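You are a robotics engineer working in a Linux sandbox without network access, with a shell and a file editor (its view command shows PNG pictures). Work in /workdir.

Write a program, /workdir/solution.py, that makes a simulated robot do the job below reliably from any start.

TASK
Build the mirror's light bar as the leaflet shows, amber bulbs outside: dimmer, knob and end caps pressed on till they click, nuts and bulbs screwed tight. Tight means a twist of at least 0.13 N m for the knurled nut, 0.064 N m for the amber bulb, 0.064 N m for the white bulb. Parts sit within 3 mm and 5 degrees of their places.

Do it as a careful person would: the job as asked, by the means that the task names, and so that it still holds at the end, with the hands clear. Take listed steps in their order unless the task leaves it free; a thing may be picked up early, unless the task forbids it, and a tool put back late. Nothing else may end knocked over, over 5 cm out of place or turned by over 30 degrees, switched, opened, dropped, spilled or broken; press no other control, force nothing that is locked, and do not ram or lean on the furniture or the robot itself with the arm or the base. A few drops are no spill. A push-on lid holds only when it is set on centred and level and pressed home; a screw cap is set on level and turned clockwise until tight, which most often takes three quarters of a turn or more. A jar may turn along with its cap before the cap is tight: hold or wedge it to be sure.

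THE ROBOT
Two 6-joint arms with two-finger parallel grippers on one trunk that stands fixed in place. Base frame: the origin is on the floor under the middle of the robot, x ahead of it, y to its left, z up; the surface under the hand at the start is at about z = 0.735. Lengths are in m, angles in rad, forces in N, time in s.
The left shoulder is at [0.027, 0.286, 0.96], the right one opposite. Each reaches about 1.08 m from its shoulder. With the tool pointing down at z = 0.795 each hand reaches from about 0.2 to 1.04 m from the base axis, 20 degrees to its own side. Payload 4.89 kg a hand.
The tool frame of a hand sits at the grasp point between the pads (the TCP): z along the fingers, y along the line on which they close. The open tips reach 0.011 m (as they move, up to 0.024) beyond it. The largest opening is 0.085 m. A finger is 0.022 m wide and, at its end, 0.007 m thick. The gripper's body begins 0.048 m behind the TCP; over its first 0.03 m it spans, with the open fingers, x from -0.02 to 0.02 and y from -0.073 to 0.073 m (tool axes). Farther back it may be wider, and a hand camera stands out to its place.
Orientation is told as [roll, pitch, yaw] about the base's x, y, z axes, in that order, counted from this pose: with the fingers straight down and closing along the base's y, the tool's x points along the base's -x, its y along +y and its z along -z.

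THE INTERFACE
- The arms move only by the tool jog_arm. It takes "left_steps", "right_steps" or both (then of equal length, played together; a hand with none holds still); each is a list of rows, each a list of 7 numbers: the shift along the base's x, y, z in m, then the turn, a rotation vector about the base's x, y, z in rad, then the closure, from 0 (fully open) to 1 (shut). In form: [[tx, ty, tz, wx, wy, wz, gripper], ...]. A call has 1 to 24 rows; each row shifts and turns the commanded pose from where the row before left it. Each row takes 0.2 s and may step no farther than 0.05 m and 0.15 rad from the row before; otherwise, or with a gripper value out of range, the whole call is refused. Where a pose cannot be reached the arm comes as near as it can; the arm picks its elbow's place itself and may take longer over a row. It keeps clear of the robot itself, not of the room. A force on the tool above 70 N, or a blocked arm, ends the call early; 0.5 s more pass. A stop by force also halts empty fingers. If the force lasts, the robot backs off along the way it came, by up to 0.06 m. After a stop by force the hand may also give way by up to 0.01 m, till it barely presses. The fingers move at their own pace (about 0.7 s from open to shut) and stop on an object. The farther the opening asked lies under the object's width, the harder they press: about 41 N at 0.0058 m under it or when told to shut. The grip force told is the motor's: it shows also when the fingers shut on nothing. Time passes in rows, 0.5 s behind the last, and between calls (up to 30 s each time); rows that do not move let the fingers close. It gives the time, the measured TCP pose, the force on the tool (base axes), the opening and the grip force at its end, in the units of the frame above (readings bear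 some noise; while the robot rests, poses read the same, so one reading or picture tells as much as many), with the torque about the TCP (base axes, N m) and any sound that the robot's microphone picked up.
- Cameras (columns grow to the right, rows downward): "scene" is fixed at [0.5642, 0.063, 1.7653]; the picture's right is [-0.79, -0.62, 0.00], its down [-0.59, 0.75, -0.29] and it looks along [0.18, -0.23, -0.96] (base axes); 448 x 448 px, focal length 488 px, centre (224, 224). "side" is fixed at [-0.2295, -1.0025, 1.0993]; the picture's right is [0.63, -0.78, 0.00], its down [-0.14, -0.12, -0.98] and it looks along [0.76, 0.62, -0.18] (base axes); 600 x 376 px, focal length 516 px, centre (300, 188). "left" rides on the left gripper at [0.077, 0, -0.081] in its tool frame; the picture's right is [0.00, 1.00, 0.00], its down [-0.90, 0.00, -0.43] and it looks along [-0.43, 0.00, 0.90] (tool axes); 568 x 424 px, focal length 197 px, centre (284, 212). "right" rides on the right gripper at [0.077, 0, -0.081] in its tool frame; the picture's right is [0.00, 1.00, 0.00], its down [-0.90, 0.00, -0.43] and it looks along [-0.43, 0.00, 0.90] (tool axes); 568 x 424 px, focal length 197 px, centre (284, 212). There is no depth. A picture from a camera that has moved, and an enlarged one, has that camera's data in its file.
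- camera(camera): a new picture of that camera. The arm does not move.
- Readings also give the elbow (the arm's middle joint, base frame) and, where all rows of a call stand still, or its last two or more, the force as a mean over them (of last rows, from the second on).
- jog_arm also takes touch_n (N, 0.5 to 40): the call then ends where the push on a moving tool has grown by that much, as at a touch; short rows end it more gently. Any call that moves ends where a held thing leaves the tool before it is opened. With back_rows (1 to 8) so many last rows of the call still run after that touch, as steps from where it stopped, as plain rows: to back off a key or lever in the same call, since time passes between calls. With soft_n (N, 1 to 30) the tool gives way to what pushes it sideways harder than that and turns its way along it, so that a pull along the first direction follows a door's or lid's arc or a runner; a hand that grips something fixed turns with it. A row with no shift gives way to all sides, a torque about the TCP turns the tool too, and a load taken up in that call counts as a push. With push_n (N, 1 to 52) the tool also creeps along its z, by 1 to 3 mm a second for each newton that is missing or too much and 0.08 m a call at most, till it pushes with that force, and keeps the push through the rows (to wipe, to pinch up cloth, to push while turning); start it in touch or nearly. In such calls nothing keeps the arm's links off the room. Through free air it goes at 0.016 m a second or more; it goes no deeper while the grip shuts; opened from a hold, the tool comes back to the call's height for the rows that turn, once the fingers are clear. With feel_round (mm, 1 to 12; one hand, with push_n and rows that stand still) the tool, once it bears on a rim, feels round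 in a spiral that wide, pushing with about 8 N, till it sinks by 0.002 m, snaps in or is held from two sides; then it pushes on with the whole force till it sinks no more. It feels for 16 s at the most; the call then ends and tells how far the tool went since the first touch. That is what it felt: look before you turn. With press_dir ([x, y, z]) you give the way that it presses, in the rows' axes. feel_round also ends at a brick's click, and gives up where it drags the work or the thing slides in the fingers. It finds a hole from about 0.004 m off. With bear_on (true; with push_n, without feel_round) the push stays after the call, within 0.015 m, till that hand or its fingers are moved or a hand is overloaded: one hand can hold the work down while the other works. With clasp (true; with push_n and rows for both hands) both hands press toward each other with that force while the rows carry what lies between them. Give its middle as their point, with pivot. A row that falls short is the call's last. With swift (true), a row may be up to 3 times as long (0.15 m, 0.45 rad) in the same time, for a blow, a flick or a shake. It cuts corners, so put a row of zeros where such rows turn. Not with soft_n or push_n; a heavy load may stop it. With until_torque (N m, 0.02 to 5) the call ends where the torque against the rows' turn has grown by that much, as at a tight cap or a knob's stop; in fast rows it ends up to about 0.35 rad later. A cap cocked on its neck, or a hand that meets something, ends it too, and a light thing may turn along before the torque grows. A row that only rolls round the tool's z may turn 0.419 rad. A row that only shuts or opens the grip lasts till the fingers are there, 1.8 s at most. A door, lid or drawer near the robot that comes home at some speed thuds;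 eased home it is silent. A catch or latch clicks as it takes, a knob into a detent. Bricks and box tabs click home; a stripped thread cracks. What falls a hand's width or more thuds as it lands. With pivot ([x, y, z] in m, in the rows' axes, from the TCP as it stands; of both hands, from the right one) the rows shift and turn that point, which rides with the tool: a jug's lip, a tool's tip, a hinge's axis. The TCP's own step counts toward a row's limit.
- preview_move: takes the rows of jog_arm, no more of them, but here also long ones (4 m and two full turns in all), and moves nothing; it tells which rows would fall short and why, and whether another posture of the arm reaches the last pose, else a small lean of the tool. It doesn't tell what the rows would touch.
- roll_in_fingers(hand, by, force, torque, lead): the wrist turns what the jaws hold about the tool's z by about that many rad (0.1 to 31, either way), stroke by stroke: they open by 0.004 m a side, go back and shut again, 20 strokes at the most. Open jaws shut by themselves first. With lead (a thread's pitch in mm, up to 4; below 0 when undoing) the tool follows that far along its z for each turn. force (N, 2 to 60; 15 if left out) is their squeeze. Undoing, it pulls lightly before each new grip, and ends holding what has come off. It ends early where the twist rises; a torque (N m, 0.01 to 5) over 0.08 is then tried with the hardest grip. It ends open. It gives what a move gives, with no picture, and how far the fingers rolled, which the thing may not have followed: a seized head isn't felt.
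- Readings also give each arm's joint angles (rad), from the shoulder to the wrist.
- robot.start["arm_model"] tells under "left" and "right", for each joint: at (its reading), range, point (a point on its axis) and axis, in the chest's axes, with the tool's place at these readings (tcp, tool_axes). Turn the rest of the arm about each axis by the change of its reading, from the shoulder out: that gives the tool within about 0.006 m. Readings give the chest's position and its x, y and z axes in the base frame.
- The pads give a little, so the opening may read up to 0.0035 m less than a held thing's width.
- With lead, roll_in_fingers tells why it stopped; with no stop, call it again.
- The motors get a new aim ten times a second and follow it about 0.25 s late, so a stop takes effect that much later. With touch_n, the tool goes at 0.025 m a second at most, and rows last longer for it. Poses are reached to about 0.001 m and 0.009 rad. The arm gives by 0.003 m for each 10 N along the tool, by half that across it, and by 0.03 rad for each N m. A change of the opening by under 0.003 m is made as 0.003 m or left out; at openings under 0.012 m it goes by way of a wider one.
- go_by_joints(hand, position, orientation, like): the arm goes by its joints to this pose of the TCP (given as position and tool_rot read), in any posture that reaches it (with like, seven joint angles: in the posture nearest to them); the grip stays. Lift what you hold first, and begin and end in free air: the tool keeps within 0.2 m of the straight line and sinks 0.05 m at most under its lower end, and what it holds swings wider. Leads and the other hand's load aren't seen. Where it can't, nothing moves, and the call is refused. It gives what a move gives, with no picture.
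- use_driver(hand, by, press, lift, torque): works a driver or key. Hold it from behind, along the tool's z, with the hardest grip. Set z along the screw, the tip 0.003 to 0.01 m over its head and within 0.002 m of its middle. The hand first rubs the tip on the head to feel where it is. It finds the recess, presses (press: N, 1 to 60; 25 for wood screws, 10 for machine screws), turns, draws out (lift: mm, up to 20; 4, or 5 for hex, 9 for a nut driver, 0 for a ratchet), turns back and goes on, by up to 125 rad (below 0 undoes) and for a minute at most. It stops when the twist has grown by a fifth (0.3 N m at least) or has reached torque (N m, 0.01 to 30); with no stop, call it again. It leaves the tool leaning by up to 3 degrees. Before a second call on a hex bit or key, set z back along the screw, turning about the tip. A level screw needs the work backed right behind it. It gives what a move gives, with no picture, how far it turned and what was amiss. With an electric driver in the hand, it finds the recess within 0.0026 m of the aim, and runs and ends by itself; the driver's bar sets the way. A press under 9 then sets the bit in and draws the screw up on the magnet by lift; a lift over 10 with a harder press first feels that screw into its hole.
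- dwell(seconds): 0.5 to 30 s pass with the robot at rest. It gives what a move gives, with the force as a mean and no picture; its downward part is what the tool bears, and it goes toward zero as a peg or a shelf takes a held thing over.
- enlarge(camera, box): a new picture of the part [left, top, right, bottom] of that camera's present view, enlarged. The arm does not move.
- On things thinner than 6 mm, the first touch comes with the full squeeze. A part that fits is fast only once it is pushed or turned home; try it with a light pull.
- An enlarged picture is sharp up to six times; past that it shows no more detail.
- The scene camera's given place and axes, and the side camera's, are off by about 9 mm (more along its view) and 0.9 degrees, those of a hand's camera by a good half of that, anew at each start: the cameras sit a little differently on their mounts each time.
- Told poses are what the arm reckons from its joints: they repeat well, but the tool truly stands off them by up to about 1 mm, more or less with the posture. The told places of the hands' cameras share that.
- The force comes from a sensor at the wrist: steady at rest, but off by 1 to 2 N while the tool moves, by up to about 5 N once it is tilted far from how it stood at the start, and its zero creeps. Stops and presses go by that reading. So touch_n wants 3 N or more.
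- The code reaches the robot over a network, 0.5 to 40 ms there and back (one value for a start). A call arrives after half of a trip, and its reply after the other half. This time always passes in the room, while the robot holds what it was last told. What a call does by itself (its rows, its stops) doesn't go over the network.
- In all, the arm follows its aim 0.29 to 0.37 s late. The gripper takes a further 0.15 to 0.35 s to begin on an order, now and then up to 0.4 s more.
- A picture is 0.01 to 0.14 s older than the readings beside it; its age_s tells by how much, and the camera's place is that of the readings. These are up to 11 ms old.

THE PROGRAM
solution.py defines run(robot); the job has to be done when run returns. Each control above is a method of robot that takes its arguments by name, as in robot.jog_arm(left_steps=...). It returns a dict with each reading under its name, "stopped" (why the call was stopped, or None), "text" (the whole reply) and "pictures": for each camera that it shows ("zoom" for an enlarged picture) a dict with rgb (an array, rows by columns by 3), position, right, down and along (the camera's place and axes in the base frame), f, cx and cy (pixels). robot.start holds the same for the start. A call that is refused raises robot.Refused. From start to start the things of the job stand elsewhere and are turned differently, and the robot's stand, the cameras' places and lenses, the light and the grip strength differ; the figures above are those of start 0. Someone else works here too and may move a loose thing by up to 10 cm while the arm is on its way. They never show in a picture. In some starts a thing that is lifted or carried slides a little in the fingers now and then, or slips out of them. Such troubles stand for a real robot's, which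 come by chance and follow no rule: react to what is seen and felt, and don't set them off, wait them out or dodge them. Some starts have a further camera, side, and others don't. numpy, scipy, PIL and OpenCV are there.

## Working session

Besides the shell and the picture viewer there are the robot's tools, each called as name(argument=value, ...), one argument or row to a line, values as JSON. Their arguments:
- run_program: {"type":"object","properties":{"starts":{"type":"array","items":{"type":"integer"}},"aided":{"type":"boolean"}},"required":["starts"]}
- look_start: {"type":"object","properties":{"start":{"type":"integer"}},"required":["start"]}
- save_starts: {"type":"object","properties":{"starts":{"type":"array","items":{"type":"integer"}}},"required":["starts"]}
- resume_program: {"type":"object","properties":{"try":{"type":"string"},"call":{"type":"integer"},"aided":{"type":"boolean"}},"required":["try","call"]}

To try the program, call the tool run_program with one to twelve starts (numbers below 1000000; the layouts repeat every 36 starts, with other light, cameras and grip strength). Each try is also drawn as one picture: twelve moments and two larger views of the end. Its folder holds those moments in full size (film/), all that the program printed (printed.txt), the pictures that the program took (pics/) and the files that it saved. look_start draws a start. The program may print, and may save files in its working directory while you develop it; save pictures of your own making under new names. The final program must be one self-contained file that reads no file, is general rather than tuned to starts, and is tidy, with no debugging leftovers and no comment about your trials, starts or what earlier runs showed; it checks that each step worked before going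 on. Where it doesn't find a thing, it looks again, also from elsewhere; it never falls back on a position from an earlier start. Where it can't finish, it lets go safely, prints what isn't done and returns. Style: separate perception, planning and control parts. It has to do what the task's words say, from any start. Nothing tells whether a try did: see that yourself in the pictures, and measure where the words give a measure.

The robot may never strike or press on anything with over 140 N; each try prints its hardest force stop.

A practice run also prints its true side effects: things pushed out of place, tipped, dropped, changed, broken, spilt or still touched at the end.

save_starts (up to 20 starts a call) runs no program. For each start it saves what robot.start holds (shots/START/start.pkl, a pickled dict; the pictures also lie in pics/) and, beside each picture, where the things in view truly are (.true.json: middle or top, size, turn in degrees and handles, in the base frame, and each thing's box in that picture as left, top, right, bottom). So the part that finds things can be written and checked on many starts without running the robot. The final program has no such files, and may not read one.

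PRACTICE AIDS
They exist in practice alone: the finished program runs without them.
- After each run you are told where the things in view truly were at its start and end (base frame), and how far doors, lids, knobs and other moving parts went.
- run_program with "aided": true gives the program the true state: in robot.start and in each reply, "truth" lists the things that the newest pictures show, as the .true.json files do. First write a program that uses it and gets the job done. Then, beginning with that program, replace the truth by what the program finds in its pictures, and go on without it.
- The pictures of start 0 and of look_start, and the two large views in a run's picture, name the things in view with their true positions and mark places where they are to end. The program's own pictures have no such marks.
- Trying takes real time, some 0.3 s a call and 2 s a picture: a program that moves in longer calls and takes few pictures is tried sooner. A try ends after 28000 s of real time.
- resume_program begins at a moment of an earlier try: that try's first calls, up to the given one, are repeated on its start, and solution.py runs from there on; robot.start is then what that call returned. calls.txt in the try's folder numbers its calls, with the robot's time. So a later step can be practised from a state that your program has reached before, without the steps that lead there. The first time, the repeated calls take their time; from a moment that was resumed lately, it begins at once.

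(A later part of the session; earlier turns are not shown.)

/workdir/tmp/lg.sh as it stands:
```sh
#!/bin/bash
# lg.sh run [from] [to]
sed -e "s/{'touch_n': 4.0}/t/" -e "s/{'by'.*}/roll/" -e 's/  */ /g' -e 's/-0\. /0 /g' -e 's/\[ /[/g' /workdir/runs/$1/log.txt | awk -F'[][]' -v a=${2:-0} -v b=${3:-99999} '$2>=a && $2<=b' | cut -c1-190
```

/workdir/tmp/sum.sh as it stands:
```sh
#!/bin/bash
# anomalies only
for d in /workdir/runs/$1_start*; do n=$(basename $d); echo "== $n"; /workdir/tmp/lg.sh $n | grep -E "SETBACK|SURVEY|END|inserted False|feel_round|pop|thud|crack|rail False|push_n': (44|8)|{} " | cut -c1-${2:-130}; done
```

```bash
cd /workdir && tmp/sum.sh 022
```

```text
== 022_start1
[40] SURVEY 144s [0.8049, -0.1601] 90.0 19 19 cov:0.89 rac:0.98 kno:0.99 sle:0.97 cap:0.95 cap:0.95 sle:0.91 sle:0.90 nut:0.89 nut
[69] SETBACK the dimmer is not where it was
[111] SURVEY 251s [0.8051, -0.1602] 90.0 19 19 cov:0.86 rac:0.98 kno:0.98 sle:0.97 sle:0.96 whi:0.92 nut:0.91 cap:0.90 sle:0.90 ca
[257] rail False [3.9 0.9 0.1] -1.04 sup 0.34 n 27 [1.57 0.25]
[257] SETBACK the rail is not where it was
[306] SURVEY 694s [0.8051, -0.1598] 89.7 14 14 rac:0.99 cap:0.97 sle:0.94 whi:0.92 whi:0.90 sle:0.89 sle:0.84 sle:0.76 amb:0.74 am
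[353] rail False [0 0 -0.] -0.04 sup 0.95 n 40 [2.08 0.35]
[408] SETBACK the rosette is not where it was
[451] SURVEY 866s [0.8054, -0.1595] 89.7 9 9 rac:0.98 sle:0.97 whi:0.89 sle:0.88 sle:0.86 whi:0.81 sle:0.76 amb:0.73 amb:0.72 ros:
[659] END 1404s
== 022_start2
[40] SURVEY 144s [0.7663, -0.1694] 93.7 19 19 cov:0.93 rac:0.93 kno:0.98 sle:0.95 cap:0.92 sle:0.90 sle:0.89 nut:0.88 whi:0.87 cap
[85] r {'push_n': 8} z 43.9 F [-1.9 0.9 6. ] op 0.058 
[86] r {'push_n': 8} z 43.9 F [-2. 0.8 5.8] op 0.058 
[87] r {'push_n': 8} z 43.9 F [-2.1 0.8 6.1] op 0.058 
[89] r {'push_n': 8, 'feel_round': 5} z 43.1 F [-3. 0.6 6.2] op 0.058 the right tool went since the first touch=[0.0018, 0.0054, -
[91] r {'push_n': 8} z 43.1 F [-2.9 2.8 5.5] op 0.058 
[92] r {'push_n': 8} z 43.1 F [-3.9 0.4 5.7] op 0.058 
[93] r {'push_n': 8} z 43.1 F [-3.6 0.2 5.6] op 0.058 
[94] inserted False [3. 4.9 3.4 -0.1 0 0. ]
[113] rail False [0.8 -0.5 0 ] 1.14 sup 0.50 n 72 [0.28 0.22]
[113] SETBACK the rail is not where it was
[160] SURVEY 337s [0.7696, -0.1653] 93.4 17 17 rac:0.93 kno:0.98 sle:0.93 cap:0.92 nut:0.89 sle:0.87 cap:0.87 whi:0.87 whi:0.86 nu
[250] rail False [0.5 0.5 0. ] -0.12 sup 0.71 n 29 [2.37 0.44]
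[301] r {} z 106.3 F [-0.2 -0.7 0. ] op 0.0387 the held thing left the tool stopped in row 8 (right hand)=the held thing left the 
[301] SETBACK the rosette is not between the fingers
[345] SURVEY 773s [0.7698, -0.1674] 93.2 12 12 rac:0.90 sle:0.90 whi:0.90 sle:0.88 sle:0.82 whi:0.79 sle:0.77 ros:0.72 ros:0.69 ro
[370] l {} z 129.5 F [0.4 0.4 -0.3] op 0.038 the held thing left the tool stopped in row 15 (left hand)=the held thing left the to
[370] SETBACK the rosette is not between the fingers
[415] SURVEY 869s [0.77, -0.1672] 93.2 11 10 rac:0.92 sle:0.90 sle:0.87 sle:0.86 whi:0.85 sle:0.82 whi:0.79 ros:0.77 ros:0.74 amb:
[448] SETBACK no way is found to bring the rosette at +142 mm
[451] END 908s
== 022_start3
[40] SURVEY 142s [0.7333, -0.2892] 91.2 19 19 cov:0.93 rac:0.95 sle:0.98 sle:0.98 sle:0.96 cap:0.95 sle:0.92 nut:0.80 amb:0.80 kno
[201] rail False [-4.7 1. 0. ] 1.17 sup 0.44 n 37 [1.1 0.22]
[201] SETBACK the rail is not where it was
[248] SURVEY 574s [0.7312, -0.2902] 91.0 13 13 rac:0.95 sle:0.99 sle:0.98 sle:0.94 cap:0.94 whi:0.91 whi:0.81 ros:0.79 ros:0.79 ro
[257] rail False [-3.1 1.6 0. ] 0.81 sup 0.36 n 30 [1.68 0.22]
[257] SETBACK the rail is not where it was
[305] SURVEY 656s [0.7313, -0.2901] 91.0 13 12 rac:0.93 sle:0.98 sle:0.97 sle:0.95 cap:0.93 sle:0.87 amb:0.82 ros:0.78 ros:0.73 wh
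[314] rail False [2.8 1.9 0.1] -0.79 sup 0.37 n 31 [1.29 0.21]
[314] SETBACK the rail is not where it was
[322] END 678s
== 022_start4
[40] SURVEY 139s [0.7052, -0.2099] 90.0 19 19 cov:0.95 rac:0.88 kno:0.96 cap:0.94 sle:0.94 whi:0.89 dim:0.83 sle:0.82 amb:0.80 nut
[134] r {'push_n': 8} z 73.2 F [-1.8 -0.6 7.1] op 0.0186 
[180] r {'push_n': 44} z 65.0 F [-10.3 -1. 44.4] op 0.0232 snap 
[225] rail False [-5.8 0.9 0.1] 1.85 sup 0.45 n 39 [0.99 0.22]
[225] SETBACK the rail is not where it was
[272] SURVEY 630s [0.7042, -0.2086] 89.3 13 13 rac:0.91 whi:0.93 sle:0.91 cap:0.88 sle:0.84 amb:0.82 ros:0.75 whi:0.74 ros:0.73 ro
[355] r {'push_n': 8} z 65.4 F [-1.8 -0.9 6.1] op 0.046 
[356] r {'push_n': 8} z 65.4 F [-2.4 -1.1 8.2] op 0.046 
[436] rail False [-0.1 1. 0.1] -0.14 sup 0.41 n 21 [2.58 0.75]
[436] SETBACK the rail is not where it was
[487] SURVEY 874s [0.7048, -0.2085] 89.3 4 4 rac:0.82 whi:0.90 amb:0.79 whi:0.72 amb:0.66
[498] rail False [-0.1 1.2 0.1] 0.09 sup 0.68 n 34 [0.34 0.7 ]
[498] SETBACK the rail is not where it was
[547] SURVEY 946s [0.7048, -0.2085] 89.4 4 4 rac:0.86 whi:0.74 amb:0.72 whi:0.71 amb:0.71
[576] SETBACK the white bulb at -48 mm is not seen in its place
[577] END 1059s
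```

```bash
cd /workdir; ls; wc -l src/*; cat dev.sh build.sh; ls tmp | head -80
```

```text
__pycache__
build.sh
dev.sh
pics
runs
shots
solution.py
src
start0
tmp
   92 src/00_base.py
  141 src/10_shapes.py
   99 src/11_kit.py
  219 src/20_view.py
  108 src/22_find.py
  261 src/24_parts.py
   46 src/26_calibrate.py
   79 src/28_scene.py
   89 src/40_arm.py
   98 src/42_space.py
  336 src/44_plan.py
  149 src/60_hand.py
  129 src/70_lookout.py
  139 src/80_fitter.py
   60 src/90_main.py
 2045 total
#!/bin/bash
# usage: dev.sh [try call] ; env STEPS=n limits the leaflet, MS=most setbacks
cd /workdir; cat src/*.py tmp/trace.py > solution.py
python3 - "$@" >> solution.py <<'PY'
import sys,pickle,zlib,os
if len(sys.argv)>2:
    D=pickle.load(open(f'runs/{sys.argv[1]}/D.pkl','rb')); n=int(sys.argv[2]); st=dict(D['states'][n],n=n,mounts=D['mounts'])
    s=int(sys.argv[1].split('start')[1]); z=pickle.load(open(f'shots/{s%36}/start.pkl','rb')); st['start']={k:z[k] for k in('arm_model','chest position')}
    print(f'RESUME="{zlib.compress(pickle.dumps(st)).hex()}"')
else: print('RESUME=None')
if os.environ.get('STEPS'): print(f'del LEAFLET[{os.environ["STEPS"]}:]')
if os.environ.get('MS'): print(f'MOST_SETBACKS={os.environ["MS"]}')
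PY
python3 -m py_compile solution.py && wc -l solution.py
#!/bin/bash
# usage: build.sh [main file]
cd /workdir; cat src/[0-8]*.py ${1:-src/90_main.py} > solution.py; python3 -m py_compile solution.py && wc -l solution.py
P.pkl
a1.py
b1.py
ba.py
c1.py
c2.py
cal.pkl
d1.py
dev.py
dims.py
dims2.py
explib.py
found.pkl
g1.png
g2.png
g3.png
geo.py
grid.py
h1.py
h2.py
ims.pkl
leaf.png
lg.sh
m1.py
m2.py
m3.py
m4.py
m5.py
m6.py
m7.py
m8.py
m_collect.py
m_scene0.png
m_scene1.png
m_scene2.png
maps.pkl
mm.py
mont.py
mounts.pkl
p1.py
p2.py
p3.py
p4.py
p5.py
s1.py
s2.py
s3.py
showD.py
sum.sh
t_ik.py
trace.py
truth.py
v.py
vis0.py
xlib.py
```

```bash
cd /workdir; cat src/00_base.py src/10_shapes.py src/11_kit.py
```

```text
"""Build the mirror's light bar with two arms.

The file has four parts: the kit's geometry, perception, planning and control; the job's steps come last.
Lengths are in metres, angles in radians, poses are 4 x 4 matrices in the robot's base frame.
"""
import copy
import itertools
import re
from dataclasses import dataclass, field, replace
from functools import cached_property, lru_cache

import cv2
import numpy as np
from scipy.ndimage import binary_fill_holes, grey_opening
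from scipy.optimize import least_squares
from scipy.spatial import ConvexHull
from scipy.spatial.transform import Rotation

MM = 0.001
DEG = np.pi / 180
TABLE = 0.735
EX, EY, UP = np.eye(3)
DOWN = np.diag([-1.0, 1.0, -1.0])
HANDS = ("right", "left")


class Setback(Exception):
    """A step did not work, but may be tried again."""


def unit(v):
    v = np.asarray(v, float)
    return v / np.maximum(np.linalg.norm(v, axis=-1, keepdims=True), 1e-12)


def turn(vector):
    return Rotation.from_rotvec(vector).as_matrix()


def turn_vector(matrix):
    return Rotation.from_matrix(matrix[:3, :3]).as_rotvec()


def pose(position=(0, 0, 0), axes=None):
    T = np.eye(4)
    T[:3, 3] = position
    if axes is not None:
        T[:3, :3] = axes
    return T


def nudge(x):
    """The pose of a shift x[:3] and a turn x[3:6]."""
    return pose(x[:3], turn(x[3:6]))


def inverse(T):
    return pose(-T[:3, :3].T @ T[:3, 3], T[:3, :3].T)


def apply(T, points):
    """Points moved by a pose; with a stack of poses, one set of points for each."""
    return np.asarray(points) @ T[..., :3, :3].swapaxes(-1, -2) + (T[:3, 3] if T.ndim == 2 else T[..., None, :3, 3])


def shifted(T, shift):
    """A pose, or a stack of poses, moved without turning."""
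    T = np.array(T)
    T[..., :3, 3] += shift
    return T


def slid(T, x):
    """A pose shifted by x[:3] and turned about the vertical by x[3]."""
    return pose(T[:3, 3] + x[:3], turn(UP * x[3]) @ T[:3, :3])


def heading(vector):
    return np.arctan2(vector[1], vector[0])


def angle_between(a, b):
    return np.arccos(np.clip(unit(a) @ unit(b), -1, 1))


def gap(A, B):
    """Distance between the origins of two poses."""
    return np.linalg.norm(A[:3, 3] - B[:3, 3])


def ramp(value, low, high):
    return np.clip((value - low) / (high - low), 0, 1)


# ======================================================================================================================
# GEOMETRY: the parts of the kit and the gripper, as convex pieces
# ======================================================================================================================

def circle(radius, z, x=0.0, y=0.0, count=40):
    a = np.linspace(0, 2 * np.pi, count, endpoint=False)
    return np.c_[x + radius * np.cos(a), y + radius * np.sin(a), np.full(count, z)] * MM


def lathe(profile, x=0.0, y=0.0, count=40):
    """Points of a turned piece, from (radius, height) pairs in mm."""
    return np.vstack([circle(r, z, x, y, count) for r, z in profile])


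def block(xs, ys, zs, bevel=0.0):
    """Corners of a box with bevelled edges, from its spans in mm."""
    spans = np.array([xs, ys, zs], float)
    middle, half = spans.mean(1), np.abs(spans[:, 1] - spans[:, 0]) / 2
    signs = np.array(list(itertools.product((-1, 1), repeat=3)))
    return np.vstack([middle + signs * (half - bevel * (1 - axis)) for axis in np.eye(3)]) * MM


def rod(a, b, radius):
    """Points of a round rod between two points in mm."""
    a, b = np.array(a) * MM, np.array(b) * MM
    side = unit(np.cross(b - a, UP))
    ring = circle(radius, 0, count=12) @ np.array([side, np.cross(unit(b - a), side), unit(b - a)])
    return np.vstack([a + ring, b + ring])


def resample(points, pixels, step):
    """Evenly spaced points, and their outward normals in the picture, along a closed convex outline."""
    edges = np.roll(pixels, -1, 0) - pixels
    lengths = np.linalg.norm(edges, axis=1)
    run = np.r_[0, np.cumsum(lengths)]
    at = np.linspace(0, run[-1], int(np.clip(run[-1] / step, 8, 400)), endpoint=False)
    k = np.clip(np.searchsorted(run, at, side="right") - 1, 0, len(points) - 1)
    share = ((at - run[k]) / np.maximum(lengths[k], 1e-9))[:, None]
    normals = unit(edges[k][:, ::-1] * (1, -1))
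    normals *= np.sign(np.sum(normals * (pixels[k] - pixels.mean(0)), 1, keepdims=True))
    return points[k] + share * (np.roll(points, -1, 0)[k] - points[k]), normals


def skin(points, spacing):
    """Points about `spacing` apart all over the surface of a convex piece, its corners among them."""
    hull = ConvexHull(points)
    cloud = [points[hull.vertices]]
    for triangle in points[hull.simplices]:
        n = int(np.linalg.norm(triangle - np.roll(triangle, 1, 0), axis=1).max() / spacing * 2) + 1
        cloud.append(np.array([(i, j, n - i - j) for i in range(n + 1) for j in range(n + 1 - i)]) @ triangle / n)
    cloud = np.vstack(cloud)
    return cloud[np.unique(np.round(cloud / spacing), axis=0, return_index=True)[1]]


# Tones: how a piece stands out from what is behind it.
PLAIN, DARK, PALE, YELLOW, BLUISH = 0, 1, -1, 2, -2


class Solid:
    """A convex piece."""

    def __init__(self, points, tone=DARK):
        hull = ConvexHull(points)
        self.points = points[hull.vertices]
        self.planes = np.unique(hull.equations.round(6), axis=0)
        self.tone = tone

    def moved(self, T, tone=None):
        other = copy.copy(self)
        other.points, other.planes = apply(T, self.points), self.planes @ inverse(T)
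        other.tone = self.tone if tone is None else tone
        return other

    def top(self, xy):
        """The height of the upper surface over some places within its footprint."""
        roof = self.planes[self.planes[:, 2] > 0.05]
        return (-(xy @ roof[:, :2].T + roof[:, 3]) / roof[:, 2]).min(1)

    def outline(self, project, step):
        pixels = project(self.points)
        order = cv2.convexHull(pixels.astype(np.float32), returnPoints=False)[:, 0]
        return resample(self.points[order], pixels[order], step)

    def entry(self, eye, points, margin):
        """Where the rays from the eye (0) through the points (1) enter the piece; infinite where they miss it."""
        outside = self.planes[:, :3] @ eye + self.planes[:, 3] - margin
        rate = (points - eye) @ self.planes[:, :3].T
        at = -outside / np.where(np.abs(rate) < 1e-12, 1e-12, rate)
        enter = np.where(rate < 0, at, 0).max(1)
        leave = np.where(rate >= 0, at, np.inf).min(1)
        return np.where(enter < leave, enter, np.inf)


class Bore:
    """What one sees through a row of round openings in a piece, the outermost first."""

    def __init__(self, piece, rims, tone=DARK):
        self.piece, self.rims, self.tone = piece, rims, tone

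    def outline(self, project, step):
        rings = [project(rim) for rim in self.rims]
        points, normals = [], []
        for i, rim in enumerate(self.rims):
            p, n = resample(rim, rings[i], step)
            pixels, keep = project(p), np.ones(len(p), bool)
            for other in rings[:i] + rings[i + 1:]:
                edges, to = np.roll(other, -1, 0) - other, pixels[:, None] - other
                side = edges[:, 0] * to[..., 1] - edges[:, 1] * to[..., 0]
                keep &= (side > 0).all(1) | (side < 0).all(1)
            points.append(p[keep])
            normals.append(n[keep])
        return np.vstack(points), np.vstack(normals)

    def faces(self, eye):
        rim = self.rims[0]
        return unit(np.cross(rim[1] - rim[0], rim[2] - rim[1])) @ unit(eye - rim.mean(0)) > 0.2


@dataclass
class Shape:
    solids: list
    bores: list = field(default_factory=list)

    @cached_property
    def points(self):
        return np.vstack([solid.points for solid in self.solids])

    @cached_property
    def middle(self):
        """The middle of the main piece."""
        return (self.solids[0].points.min(0) + self.solids[0].points.max(0)) / 2

    @cached_property
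    def skin(self):
        return np.vstack([skin(solid.points, 0.008) for solid in self.solids])

    def at(self, T, tone=None):
        """The solids of the shape at a pose."""
        return [solid.moved(T, tone) for solid in self.solids]


# The rail's frame: x along it, z up from its underside. The kit's sizes are in mm.
SOCKETS = (-142.5, -47.5, 47.5, 142.5)
STUDS = (-95.0, 95.0)
CAP_PLACES = (-197.5, 197.5)
BASE_TOP, COVER_HEIGHT, SOCKET_TOP = 15.0, 26.0, 70.0
COVER_TOP = BASE_TOP + COVER_HEIGHT
RACK_HOLES = (-120.0, -40.0, 40.0, 120.0)
RACK_TOP = 25.0
GLOBE, BULB_TIP = 22.0, 60.0
BULB_LEAN = 16.4 * DEG


def rail_shape():
    solids, bores = [Solid(block((-207, 207), (-30, 30), (0, BASE_TOP), 0.5), PALE)], []
    for x in SOCKETS:
        solids.append(Solid(lathe([(13.5, BASE_TOP), (13.5, 66), (11.5, SOCKET_TOP)], x, count=28), PALE))
        bores.append(Bore(solids[-1], [circle(8.25, SOCKET_TOP, x), circle(7.3, 65, x)]))
    solids += [Solid(lathe([(2.5, BASE_TOP), (2.5, 52)], x, count=8), PLAIN) for x in STUDS]
    solids += [Solid(lathe([(1.75, BASE_TOP), (1.75, 21.8), (0.8, 23)], x, count=12)) for x in (-13, 13)]
    solids += [Solid(lathe([(3, BASE_TOP), (3, 24.7), (1.8, 26)], x, y, 12)) for x in CAP_PLACES for y in (-17, 17)]
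    solids += [Solid(rod((side * 45, y, BASE_TOP + 1), (side * 128, y, BASE_TOP + 1), 1))
               for side in (-1, 1) for y in (-19, 19)]
    return Shape(solids, bores)


def cover_shape():
    body = Solid(block((-188, 188), (-29, 29), (0, COVER_HEIGHT), 0.3), PLAIN)
    holes = [(x, 14.4) for x in SOCKETS] + [(x, 3.6) for x in STUDS] + [(0, 4.3)]
    return Shape([body], [Bore(body, [circle(r, COVER_HEIGHT, x), circle(r, COVER_HEIGHT - 3, x)]) for x, r in holes])


def rack_shape():
    body = Solid(block((-150, 150), (-22.5, 22.5), (0, RACK_TOP), 0.3), PLAIN)
    return Shape([body], [Bore(body, [circle(6.7, RACK_TOP, x)]) for x in RACK_HOLES])


def rosette_shape():
    body = Solid(lathe([(23, 0), (23, 6.8), (20, 9.3), (14.6, 10)]), YELLOW)
    return Shape([body], [Bore(body, [circle(14.6, 10), circle(14.6, 0)], BLUISH)])


def bulb_shape(tone):
    """The origin is the globe's middle; the screw base points along -z."""
    globe = [(GLOBE * np.cos(a), GLOBE * np.sin(a)) for a in np.linspace(-35, 89, 12) * DEG]
    neck = [(18, -12.7), (14, -20.5), (11.2, -29), (10, -39)]
    return Shape([Solid(lathe(globe, count=28), tone)]
                 + [Solid(lathe(neck[i:i + 2], count=20), PALE) for i in range(3)]
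                 + [Solid(lathe([(7, -39), (7, 5 - BULB_TIP), (2.5, -BULB_TIP)], count=16), PLAIN)])


SHAPES = {
    "rail": rail_shape(),
    "cover": cover_shape(),
    "rack": rack_shape(),
    "dimmer": Shape([Solid(block((-22, 22), (-15, 15), (0, 18), 0.7)),
                     Solid(lathe([(3, 18), (3, 39), (2, 40)], count=12), PALE)]),
    "nut": Shape([Solid(lathe([(9.4, 0), (9.4, 12), (8, 14.5), (5, 16.2), (0.5, 16.8)]), YELLOW)]),
    "knob": Shape([Solid(lathe([(12, 0), (12, 14.5), (10.5, 16)]))]),
    "cap": Shape([Solid(block((-29, 29), (-8.5, 8.5), (0, 28), 1.5))]),
    "rosette": rosette_shape(),
    "sleeve": Shape([Solid(lathe([(17.5, 0), (17.5, 22)]))]),
    "amber bulb": bulb_shape(YELLOW),
    "white bulb": bulb_shape(PALE),
}

FULL_OPENING = 0.085


def finger_reach(opening):
    """How far the finger tips stand beyond the TCP."""
    return np.sqrt(0.0575 ** 2 - (0.037 - (FULL_OPENING - opening) / 2) ** 2) - 0.033


def gripper_pieces(opening):
    """Convex point sets in the tool's frame: the two pads, the fingers' links, the body, the camera and the wrist."""
    w, tip = opening / 2 / MM, finger_reach(opening) / MM

    def prism(outline, half, side=1):
        return np.array([(x, side * y, z) for y, z in outline for x in (-half, half)]) * MM

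    knuckle = (57 + 0.24 * w, -66 - 0.5 * w)
    pad = [(w, tip), (w + 7, tip), (w + 12, tip - 37.5), (w, tip - 37.5)]
    link = [(w + 3, tip - 37.5), (w + 12, tip - 36), (w + 31, tip - 47), (knuckle[0] + 5, knuckle[1] - 5), (20, -90)]
    lever = [(w + 2, tip - 44), (w + 13, tip - 44), (20, -82), (7, -74)]
    return ([prism(pad, 11, side) for side in (-1, 1)]
            + [prism(link, 14, side) for side in (-1, 1)] + [prism(lever, 19.5, side) for side in (-1, 1)]
            + [block((-20, 20), (-22, 22), (-95, -62)),
               block((-57, -20), (-18, 18), (-112, -73)),
               block((30, 104), (-8, 8), (-130, -100)),
               block((63, 105), (-17, 17), (-122, -82)),
               lathe([(30, -72), (39, -90), (40, -190)], count=16)])


@lru_cache(maxsize=None)
def gripper_skin(opening):
    pieces = gripper_pieces(opening)
    return np.vstack([skin(points, spacing * MM) for points, spacing in zip(pieces, [5] * 2 + [10] * 4 + [14] * 5)])
```

```bash
cd /workdir; cat src/20_view.py src/22_find.py
```

```text
# ======================================================================================================================
# PERCEPTION
# ======================================================================================================================

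CAMERA_ON_TOOL = pose((0.077, 0, -0.0817), Rotation.from_matrix(
    np.array([[0, 1, 0], [-0.9026, 0, -0.4305], [-0.4305, 0, 0.9026]]).T).as_matrix())


class View:
    """A picture of a hand's camera, with the hand's pose. `mounts` holds each camera's pose on its tool."""

    def __init__(self, picture, hand, tool, opening, mounts):
        self.rgb = np.ascontiguousarray(picture["rgb"])
        self.f = float(picture["f"])
        self.centre = np.array([picture["cx"], picture["cy"]], float) - 0.5
        self.hand, self.tool, self.opening, self.mounts = hand, tool, opening, mounts
        self.size = np.array(self.rgb.shape[1::-1])
        self.smooth = cv2.GaussianBlur(self.rgb.astype(np.float32), (0, 0), 0.8)
        self.darkness = -(self.smooth.min(2) / 160) ** 1.25
        self.yellowness = self.smooth @ np.array([0.5, 0.5, -1], np.float32) / 120 + 0.7 * self.darkness
        self.masked_for, self.mask = None, None

    @property
    def clear(self):
        """A mask of the pixels that the gripper surely leaves free."""
        mount = self.mounts[self.hand]
        if self.masked_for is not mount:
            margin = 0.006 if mount is CAMERA_ON_TOOL else 0.0012
            self.masked_for, self.mask = mount, np.ones(self.rgb.shape[:2], np.uint8)
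            for points in gripper_pieces(self.opening)[:7]:
                grown = (points[:, None] + margin * np.vstack([np.eye(3), -np.eye(3)])).reshape(-1, 3)
                self.paint(self.mask, apply(self.tool, grown), 0)
        return self.mask

    @cached_property
    def tints(self):
        """For each colour of the kit, and for the bare bench, how much each pixel has it (0 to 1)."""
        r, g, b = self.smooth[::3, ::3].reshape(-1, 3).T
        greyish = (b > 0.99 * r) & (b > 0.96 * g) & (b < 1.45 * r) & (g > 75) & (g < 205)
        bench = np.median(np.c_[r, g, b][greyish], 0) if greyish.any() else np.array([135, 146, 154], np.float32)
        red, light, blue = np.moveaxis(np.log(self.smooth / bench + 0.03), 2, 0)
        warm, yellow = red - light, light - blue
        plain = ramp(np.abs(warm) + np.abs(yellow), 0.42, 0.26)
        tape = ramp(light, 0.1, 0.2) * ramp(warm, 0.2, 0.15) * ramp(np.abs(yellow - 0.45), 0.35, 0.25)
        return {"black": ramp(light, -0.2, -0.8) * plain,
                "brass": ramp(yellow, 0.38, 0.52) * ramp(warm, 0.05, 0.15),
                "amber": ramp(yellow, 0.55, 0.8) * ramp(warm, 0.12, 0.2) * ramp(light, -0.7, -0.4),
                "wood": ramp(yellow, 0.2, 0.28) * ramp(warm, 0.1, 0.16),
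                "green": ramp(warm, -0.2, -0.32) * ramp(yellow, 0.0, 0.1),
                "white": ramp(light, 0.08, 0.26) * ramp(np.abs(warm - 0.06) + np.abs(yellow - 0.05), 0.22, 0.11),
                "bare": np.maximum(tape, ramp(light, -0.68, -0.55) * ramp(light + 2 * np.maximum(warm, -0.05), 0.36, 0.28)
                                   * ramp(np.abs(warm + 0.03), 0.17, 0.12) * ramp(np.abs(yellow - 0.07), 0.22, 0.16))}

    @property
    def camera(self):
        return self.tool @ self.mounts[self.hand]

    def pixels(self, in_camera):
        return self.centre + self.f * in_camera[..., :2] / np.maximum(in_camera[..., 2:], 0.005)

    def project(self, points):
        return self.pixels(apply(inverse(self.camera), points))

    def on_plane(self, pixels, z):
        rays = np.concatenate([(pixels - self.centre) / self.f, np.ones_like(pixels[..., :1])], -1)
        rays = rays @ self.camera[:3, :3].T
        return self.camera[:3, 3] + rays * (z - self.camera[2, 3]) / np.minimum(rays[..., 2:], -1e-3)

    def scale(self, point):
        """Pixels for each metre at a point."""
        return self.f / max(apply(inverse(self.camera), point)[2], 0.02)

    def sample(self, image, pixels, nearest=False):
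        values = cv2.remap(image, np.atleast_2d(pixels[..., 0]).astype(np.float32),
                           np.atleast_2d(pixels[..., 1]).astype(np.float32),
                           cv2.INTER_NEAREST if nearest else cv2.INTER_LINEAR, borderMode=cv2.BORDER_CONSTANT)
        return values if pixels.ndim > 2 else values[0]

    def ink(self, pixels, tones):
        """Along each row of pixels, what is higher within a piece of that row's tone than around it."""
        darkness, yellowness = self.sample(self.darkness, pixels), self.sample(self.yellowness, pixels)
        return np.sign(tones)[:, None] * np.where(np.abs(tones)[:, None] == YELLOW, yellowness, darkness)

    def beside(self, solids):
        """A mask of the pixels that neither the gripper nor any of some solids covers."""
        mask, to_camera = self.clear.copy(), inverse(self.camera)
        for solid in solids:
            if apply(to_camera, solid.points)[:, 2].max() > 0.01:
                self.paint(mask, solid.points, 0)
        return mask

    def shows(self, points):
        return self.sample(self.clear, self.project(points), nearest=True) > 0

    def around(self, points, solids):
        """Those of some solids that overlap a set of points in the picture, or nearly do."""
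        pixels, margin = self.project(points), 0.006 * self.scale(points[0])
        low, high = pixels.min(0) - margin, pixels.max(0) + margin
        spans = ((solid, self.project(solid.points)) for solid in solids)
        return [solid for solid, span in spans if np.all(span.max(0) > low) and np.all(span.min(0) < high)]

    def paint(self, image, points, value):
        """Fill the outline of a convex set of points."""
        hull = cv2.convexHull(np.clip(self.project(points), -2e4, 2e4).astype(np.float32))
        cv2.fillConvexPoly(image, np.round(hull * 16).astype(np.int32), value, shift=4)


@dataclass
class Edges:
    """Points of a shape's outline, with where the picture shows them."""
    points: np.ndarray
    normals: np.ndarray
    found: np.ndarray
    tried: int


def visible_outline(view, shape, to_camera, blockers):
    """Points, normals and tones of the outlines of a shape that nothing hides."""
    def project(points):
        return view.pixels(apply(to_camera, points))

    eye = inverse(to_camera)[:3, 3]
    rows = [np.zeros((0, 6))]
    for piece in shape.solids + shape.bores:
        is_bore = isinstance(piece, Bore)
        if not piece.tone or (is_bore and not piece.faces(eye)):
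            continue
        if not is_bore and apply(to_camera, piece.points)[:, 2].min() < 0.01:
            continue
        points, normals = piece.outline(project, 3.0)
        keep = np.all((project(points) > 2) & (project(points) < view.size - 3), 1)
        for other in shape.solids + blockers:
            if not keep.any():
                break
            if other is not piece and not (is_bore and other is piece.piece):
                limit = np.inf if other.tone == piece.tone and not is_bore else 0.997
                keep[keep] = ~(other.entry(eye, points[keep], 0.0002) < limit)
        rows.append(np.c_[points, normals, np.full(len(points), piece.tone)][keep])
    rows = np.vstack(rows)
    return rows[:, :3], rows[:, 3:5], rows[:, 5]


def find_edges(view, shape, to_camera, reach, blockers=(), in_hand=False):
    """Search the picture across a shape's outline, up to `reach` to either side."""
    points, normals, tones = visible_outline(view, shape, to_camera, list(blockers))
    if not len(points):
        return Edges(points, normals, np.zeros((0, 2)), 0)
    in_camera = apply(to_camera, points)
    pixels = view.pixels(in_camera)
    widths = np.maximum(reach * view.f / in_camera[:, 2], 2.5)[:, None]
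    offsets = np.arange(-np.ceil(widths.max()) - 2, np.ceil(widths.max()) + 2.1, 0.5)
    line = pixels[:, None] + offsets[:, None] * normals[:, None]
    along = normals[:, None, ::-1] * (1, -1)
    ink = sum(view.ink(line + k * along, tones) for k in (-1, 0, 1)) / 3
    free = view.sample(np.ones_like(view.clear) if in_hand else view.clear, line, nearest=True) > 0
    free &= np.all((line > 1) & (line < view.size - 2), 2)
    drop = (ink[:, :-4] - ink[:, 4:]) * (free[:, :-4] & free[:, 4:])
    offsets = offsets[2:-2]
    peaks = (drop >= np.roll(drop, 1, 1)) & (drop >= np.roll(drop, -1, 1)) & (np.abs(offsets) <= widths)
    merit = np.sqrt(np.maximum(drop, 0)) * peaks * (1 - 0.5 * (offsets / widths) ** 2)
    best = np.clip(merit.argmax(1), 1, len(offsets) - 2)
    rows = np.arange(len(points))
    before, top, after = drop[rows, best - 1], drop[rows, best], drop[rows, best + 1]
    offset = offsets[best] + 0.25 * (before - after) / np.minimum(before - 2 * top + after, -1e-6)
    seen = free[:, free.shape[1] // 2]
    good = seen & (top > 0.045) & (merit[rows, best] > 0)
    return Edges(points[good], normals[good], (pixels + offset[:, None] * normals)[good], int(seen.sum()))


@dataclass
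class Sighting:
    """A shape in a view; `to_camera` gives its pose in the camera's frame for the numbers being fitted."""
    view: View
    shape: Shape
    to_camera: callable
    blockers: tuple = ()
    in_hand: bool = False


@dataclass
class Fit:
    x: np.ndarray
    support: float
    count: int
    spread: np.ndarray


def fit_edges(sightings, sigmas, reaches):
    """Find the numbers, near zero within their sigmas, that lay the shapes' outlines on the pictures' edges."""
    sigmas = np.asarray(sigmas, float)
    x, normal = np.zeros(len(sigmas)), np.eye(len(sigmas))
    for reach in reaches:
        edges = [find_edges(s.view, s.shape, s.to_camera(x * sigmas), reach, s.blockers, s.in_hand) for s in sightings]
        tried = sum(e.tried for e in edges)
        if sum(len(e.points) for e in edges) < 8:
            return Fit(x * sigmas, 0.0, 0, sigmas)
        scales = np.concatenate([s.view.f / apply(s.to_camera(x * sigmas), e.points)[:, 2]
                                 for s, e in zip(sightings, edges)])

        def misses(x):
            return np.concatenate([
                np.sum((s.view.pixels(apply(s.to_camera(x * sigmas), e.points)) - e.found) * e.normals, 1)
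                for s, e in zip(sightings, edges)])

        noise = np.hypot(0.7, 0.0002 * scales)
        miss = misses(x)
        jacobian = np.array([(misses(x + 1e-3 * axis) - miss) * 1e3 for axis in np.eye(len(x))]).T
        step = np.zeros(len(x))
        for width in np.geomspace(0.7, 0.2, 6):
            weight = 1 / (1 + ((miss + jacobian @ step) / np.maximum(width * reach * scales, 0.6)) ** 2) ** 2
            weight /= 4 * noise ** 2
            normal = jacobian.T @ (weight[:, None] * jacobian) + np.eye(len(x))
            step = -np.linalg.solve(normal, jacobian.T @ (weight * miss) + x)
        x = x + step
    close = np.abs(misses(x)) < np.hypot(1.0, 0.0004 * scales)
    return Fit(x * sigmas, close.sum() / max(tried, 1), int(close.sum()),
               np.sqrt(np.diag(np.linalg.inv(normal))) * sigmas)


class Grid:
    """A patch of the bench in square cells, rows along x and columns along y."""

    def __init__(self, low, high, cell=0.002):
        self.low, self.cell = np.array(low[:2], float), cell
        xs, ys = (np.arange(a, b, cell) for a, b in zip(low[:2], high[:2]))
        self.xy = np.stack(np.meshgrid(xs, ys, indexing="ij"), -1)
        self.shape = self.xy.shape[:2]

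    def index(self, points):
        cells = np.round((np.asarray(points)[..., :2] - self.low) / self.cell).astype(int)
        return tuple(np.clip(cells[..., k], 0, self.shape[k] - 1) for k in (0, 1))

    def pixels(self, view, z):
        return view.project(np.dstack([self.xy, np.full(self.shape, z)]))

    def footprint(self, points):
        mask = np.zeros(self.shape, np.uint8)
        hull = cv2.convexHull(((points[:, 1::-1] - self.low[::-1]) / self.cell).astype(np.float32))
        cv2.fillConvexPoly(mask, np.round(hull * 16).astype(np.int32), 1, shift=4)
        return mask > 0

    def kernel(self, test, reach):
        """An averaging filter over the cells, at (x, y) in mm from its middle, that pass the test."""
        span = np.arange(-int(reach * MM / self.cell) - 1, int(reach * MM / self.cell) + 2) * self.cell / MM
        mask = test(*np.meshgrid(span, span, indexing="ij")).astype(np.float32)
        return mask / mask.sum()

    def annulus(self, inner, outer):
        return self.kernel(lambda x, y: (np.hypot(x, y) >= inner) & (np.hypot(x, y) <= outer), outer)

    def peaks(self, score, least, apart, count):
        """Cells where a score has its highest local tops."""
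        size = 2 * int(apart / self.cell) + 1
        cells = np.argwhere((score >= cv2.dilate(score, np.ones((size, size)))) & (score > least))
        return [tuple(c) for c in sorted(cells, key=lambda c: -score[tuple(c)])[:count]]


BENCH = Grid((0.36, -0.9), (1.26, 0.6))


def correlate(image, kernel):
    return cv2.filter2D(image, -1, kernel[:, :], borderType=cv2.BORDER_REPLICATE)


def flat(xy, yaw=0.0, height=0.0):
    return pose((xy[0], xy[1], TABLE + height), turn(UP * yaw))


# For the long parts: the places and the height of their holes, and the radii of a hole's core and of its rim.
HOLE_ROWS = {"rail": (SOCKETS, SOCKET_TOP - 1, 5, (9.5, 12)),
             "cover": (SOCKETS, COVER_HEIGHT - 1, 11, (17, 23)),
             "rack": (RACK_HOLES, RACK_TOP, 5, (10, 16))}


def hole_contrast(view, kind, grid):
    """How much each cell looks like one of a long part's dark holes."""
    _, height, core, rim = HOLE_ROWS[kind]
    pixels = grid.pixels(view, TABLE + height * MM)
    ink = -np.log(view.sample(view.smooth.min(2), pixels) + 40)
    seen = view.sample(np.ones_like(view.clear), pixels, nearest=True)
    ring = correlate(ink, grid.annulus(*rim))
    uneven = np.sqrt(np.maximum(correlate(ink * ink, grid.annulus(*rim)) - ring ** 2, 0))
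    return (correlate(ink, grid.annulus(0, core)) - ring - 0.7 * uneven) * cv2.erode(seen, np.ones((11, 11)))


def hole_rows(view, kind):
    """Guesses (contrast, pose) at a long part, from a row of dark holes in one picture; two of them may be hidden."""
    places = np.array(HOLE_ROWS[kind][0]) * MM
    score = hole_contrast(view, kind, BENCH)
    loose = np.clip(cv2.dilate(score, np.ones((3, 3))), 0, 0.8)
    guesses = []
    for a, b in itertools.combinations([BENCH.xy[spot] for spot in BENCH.peaks(score, 0.3, 0.012, 30)], 2):
        for first, last in itertools.combinations(places, 2):
            along = (b - a) / (last - first)
            if abs(np.linalg.norm(along) - 1) < 0.06:
                holes = a + (places - first)[:, None] * along
                guesses.append((loose[BENCH.index(holes)].sum(), flat(holes.mean(0), heading(along * np.sign(along[1])))))
    return guesses


def fit_on_bench(views, shape, guess, reaches, sigmas=(0.01, 0.01, 0.0003, 1e-5, 1e-5, 0.1), others=()):
    """Refine a pose among other solids, in turns about the base's axes. Gives the pose and the fit."""
    def placed(x):
        return pose(guess[:3, 3] + x[:3], turn(x[3:]) @ guess[:3, :3])

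    points, back = apply(guess, shape.points), inverse(guess)
    fit = fit_edges([Sighting(view, shape, lambda x, to_camera=inverse(view.camera): to_camera @ placed(x),
                              [solid.moved(back) for solid in view.around(points, others)])
                     for view in views], sigmas, np.array(reaches) * MM)
    return placed(fit.x), fit


def long_part_guesses(views, kind):
    """Pairs of a pose and the view that suggests it, the likeliest first."""
    guesses = sorted(((*guess, view) for view in views for guess in hole_rows(view, kind)), key=lambda g: -g[0])
    return [guess[1:] for guess in guesses]


def find_rail(views, shape):
    """The rail's rough pose, or None. Each picture is taken by itself, so the cameras need no calibration."""
    for guess, view in long_part_guesses(views, "rail")[:60]:
        place, fit = fit_on_bench([view], shape, guess, (6, 3, 2, 1.5), (0.01, 0.01, 0.005, 0.01, 0.01, 0.05))
        if fit.support > 0.7 and fit.count > 100:
            return flat(place[:2, 3], heading(place[:, 0]))
    return None
```

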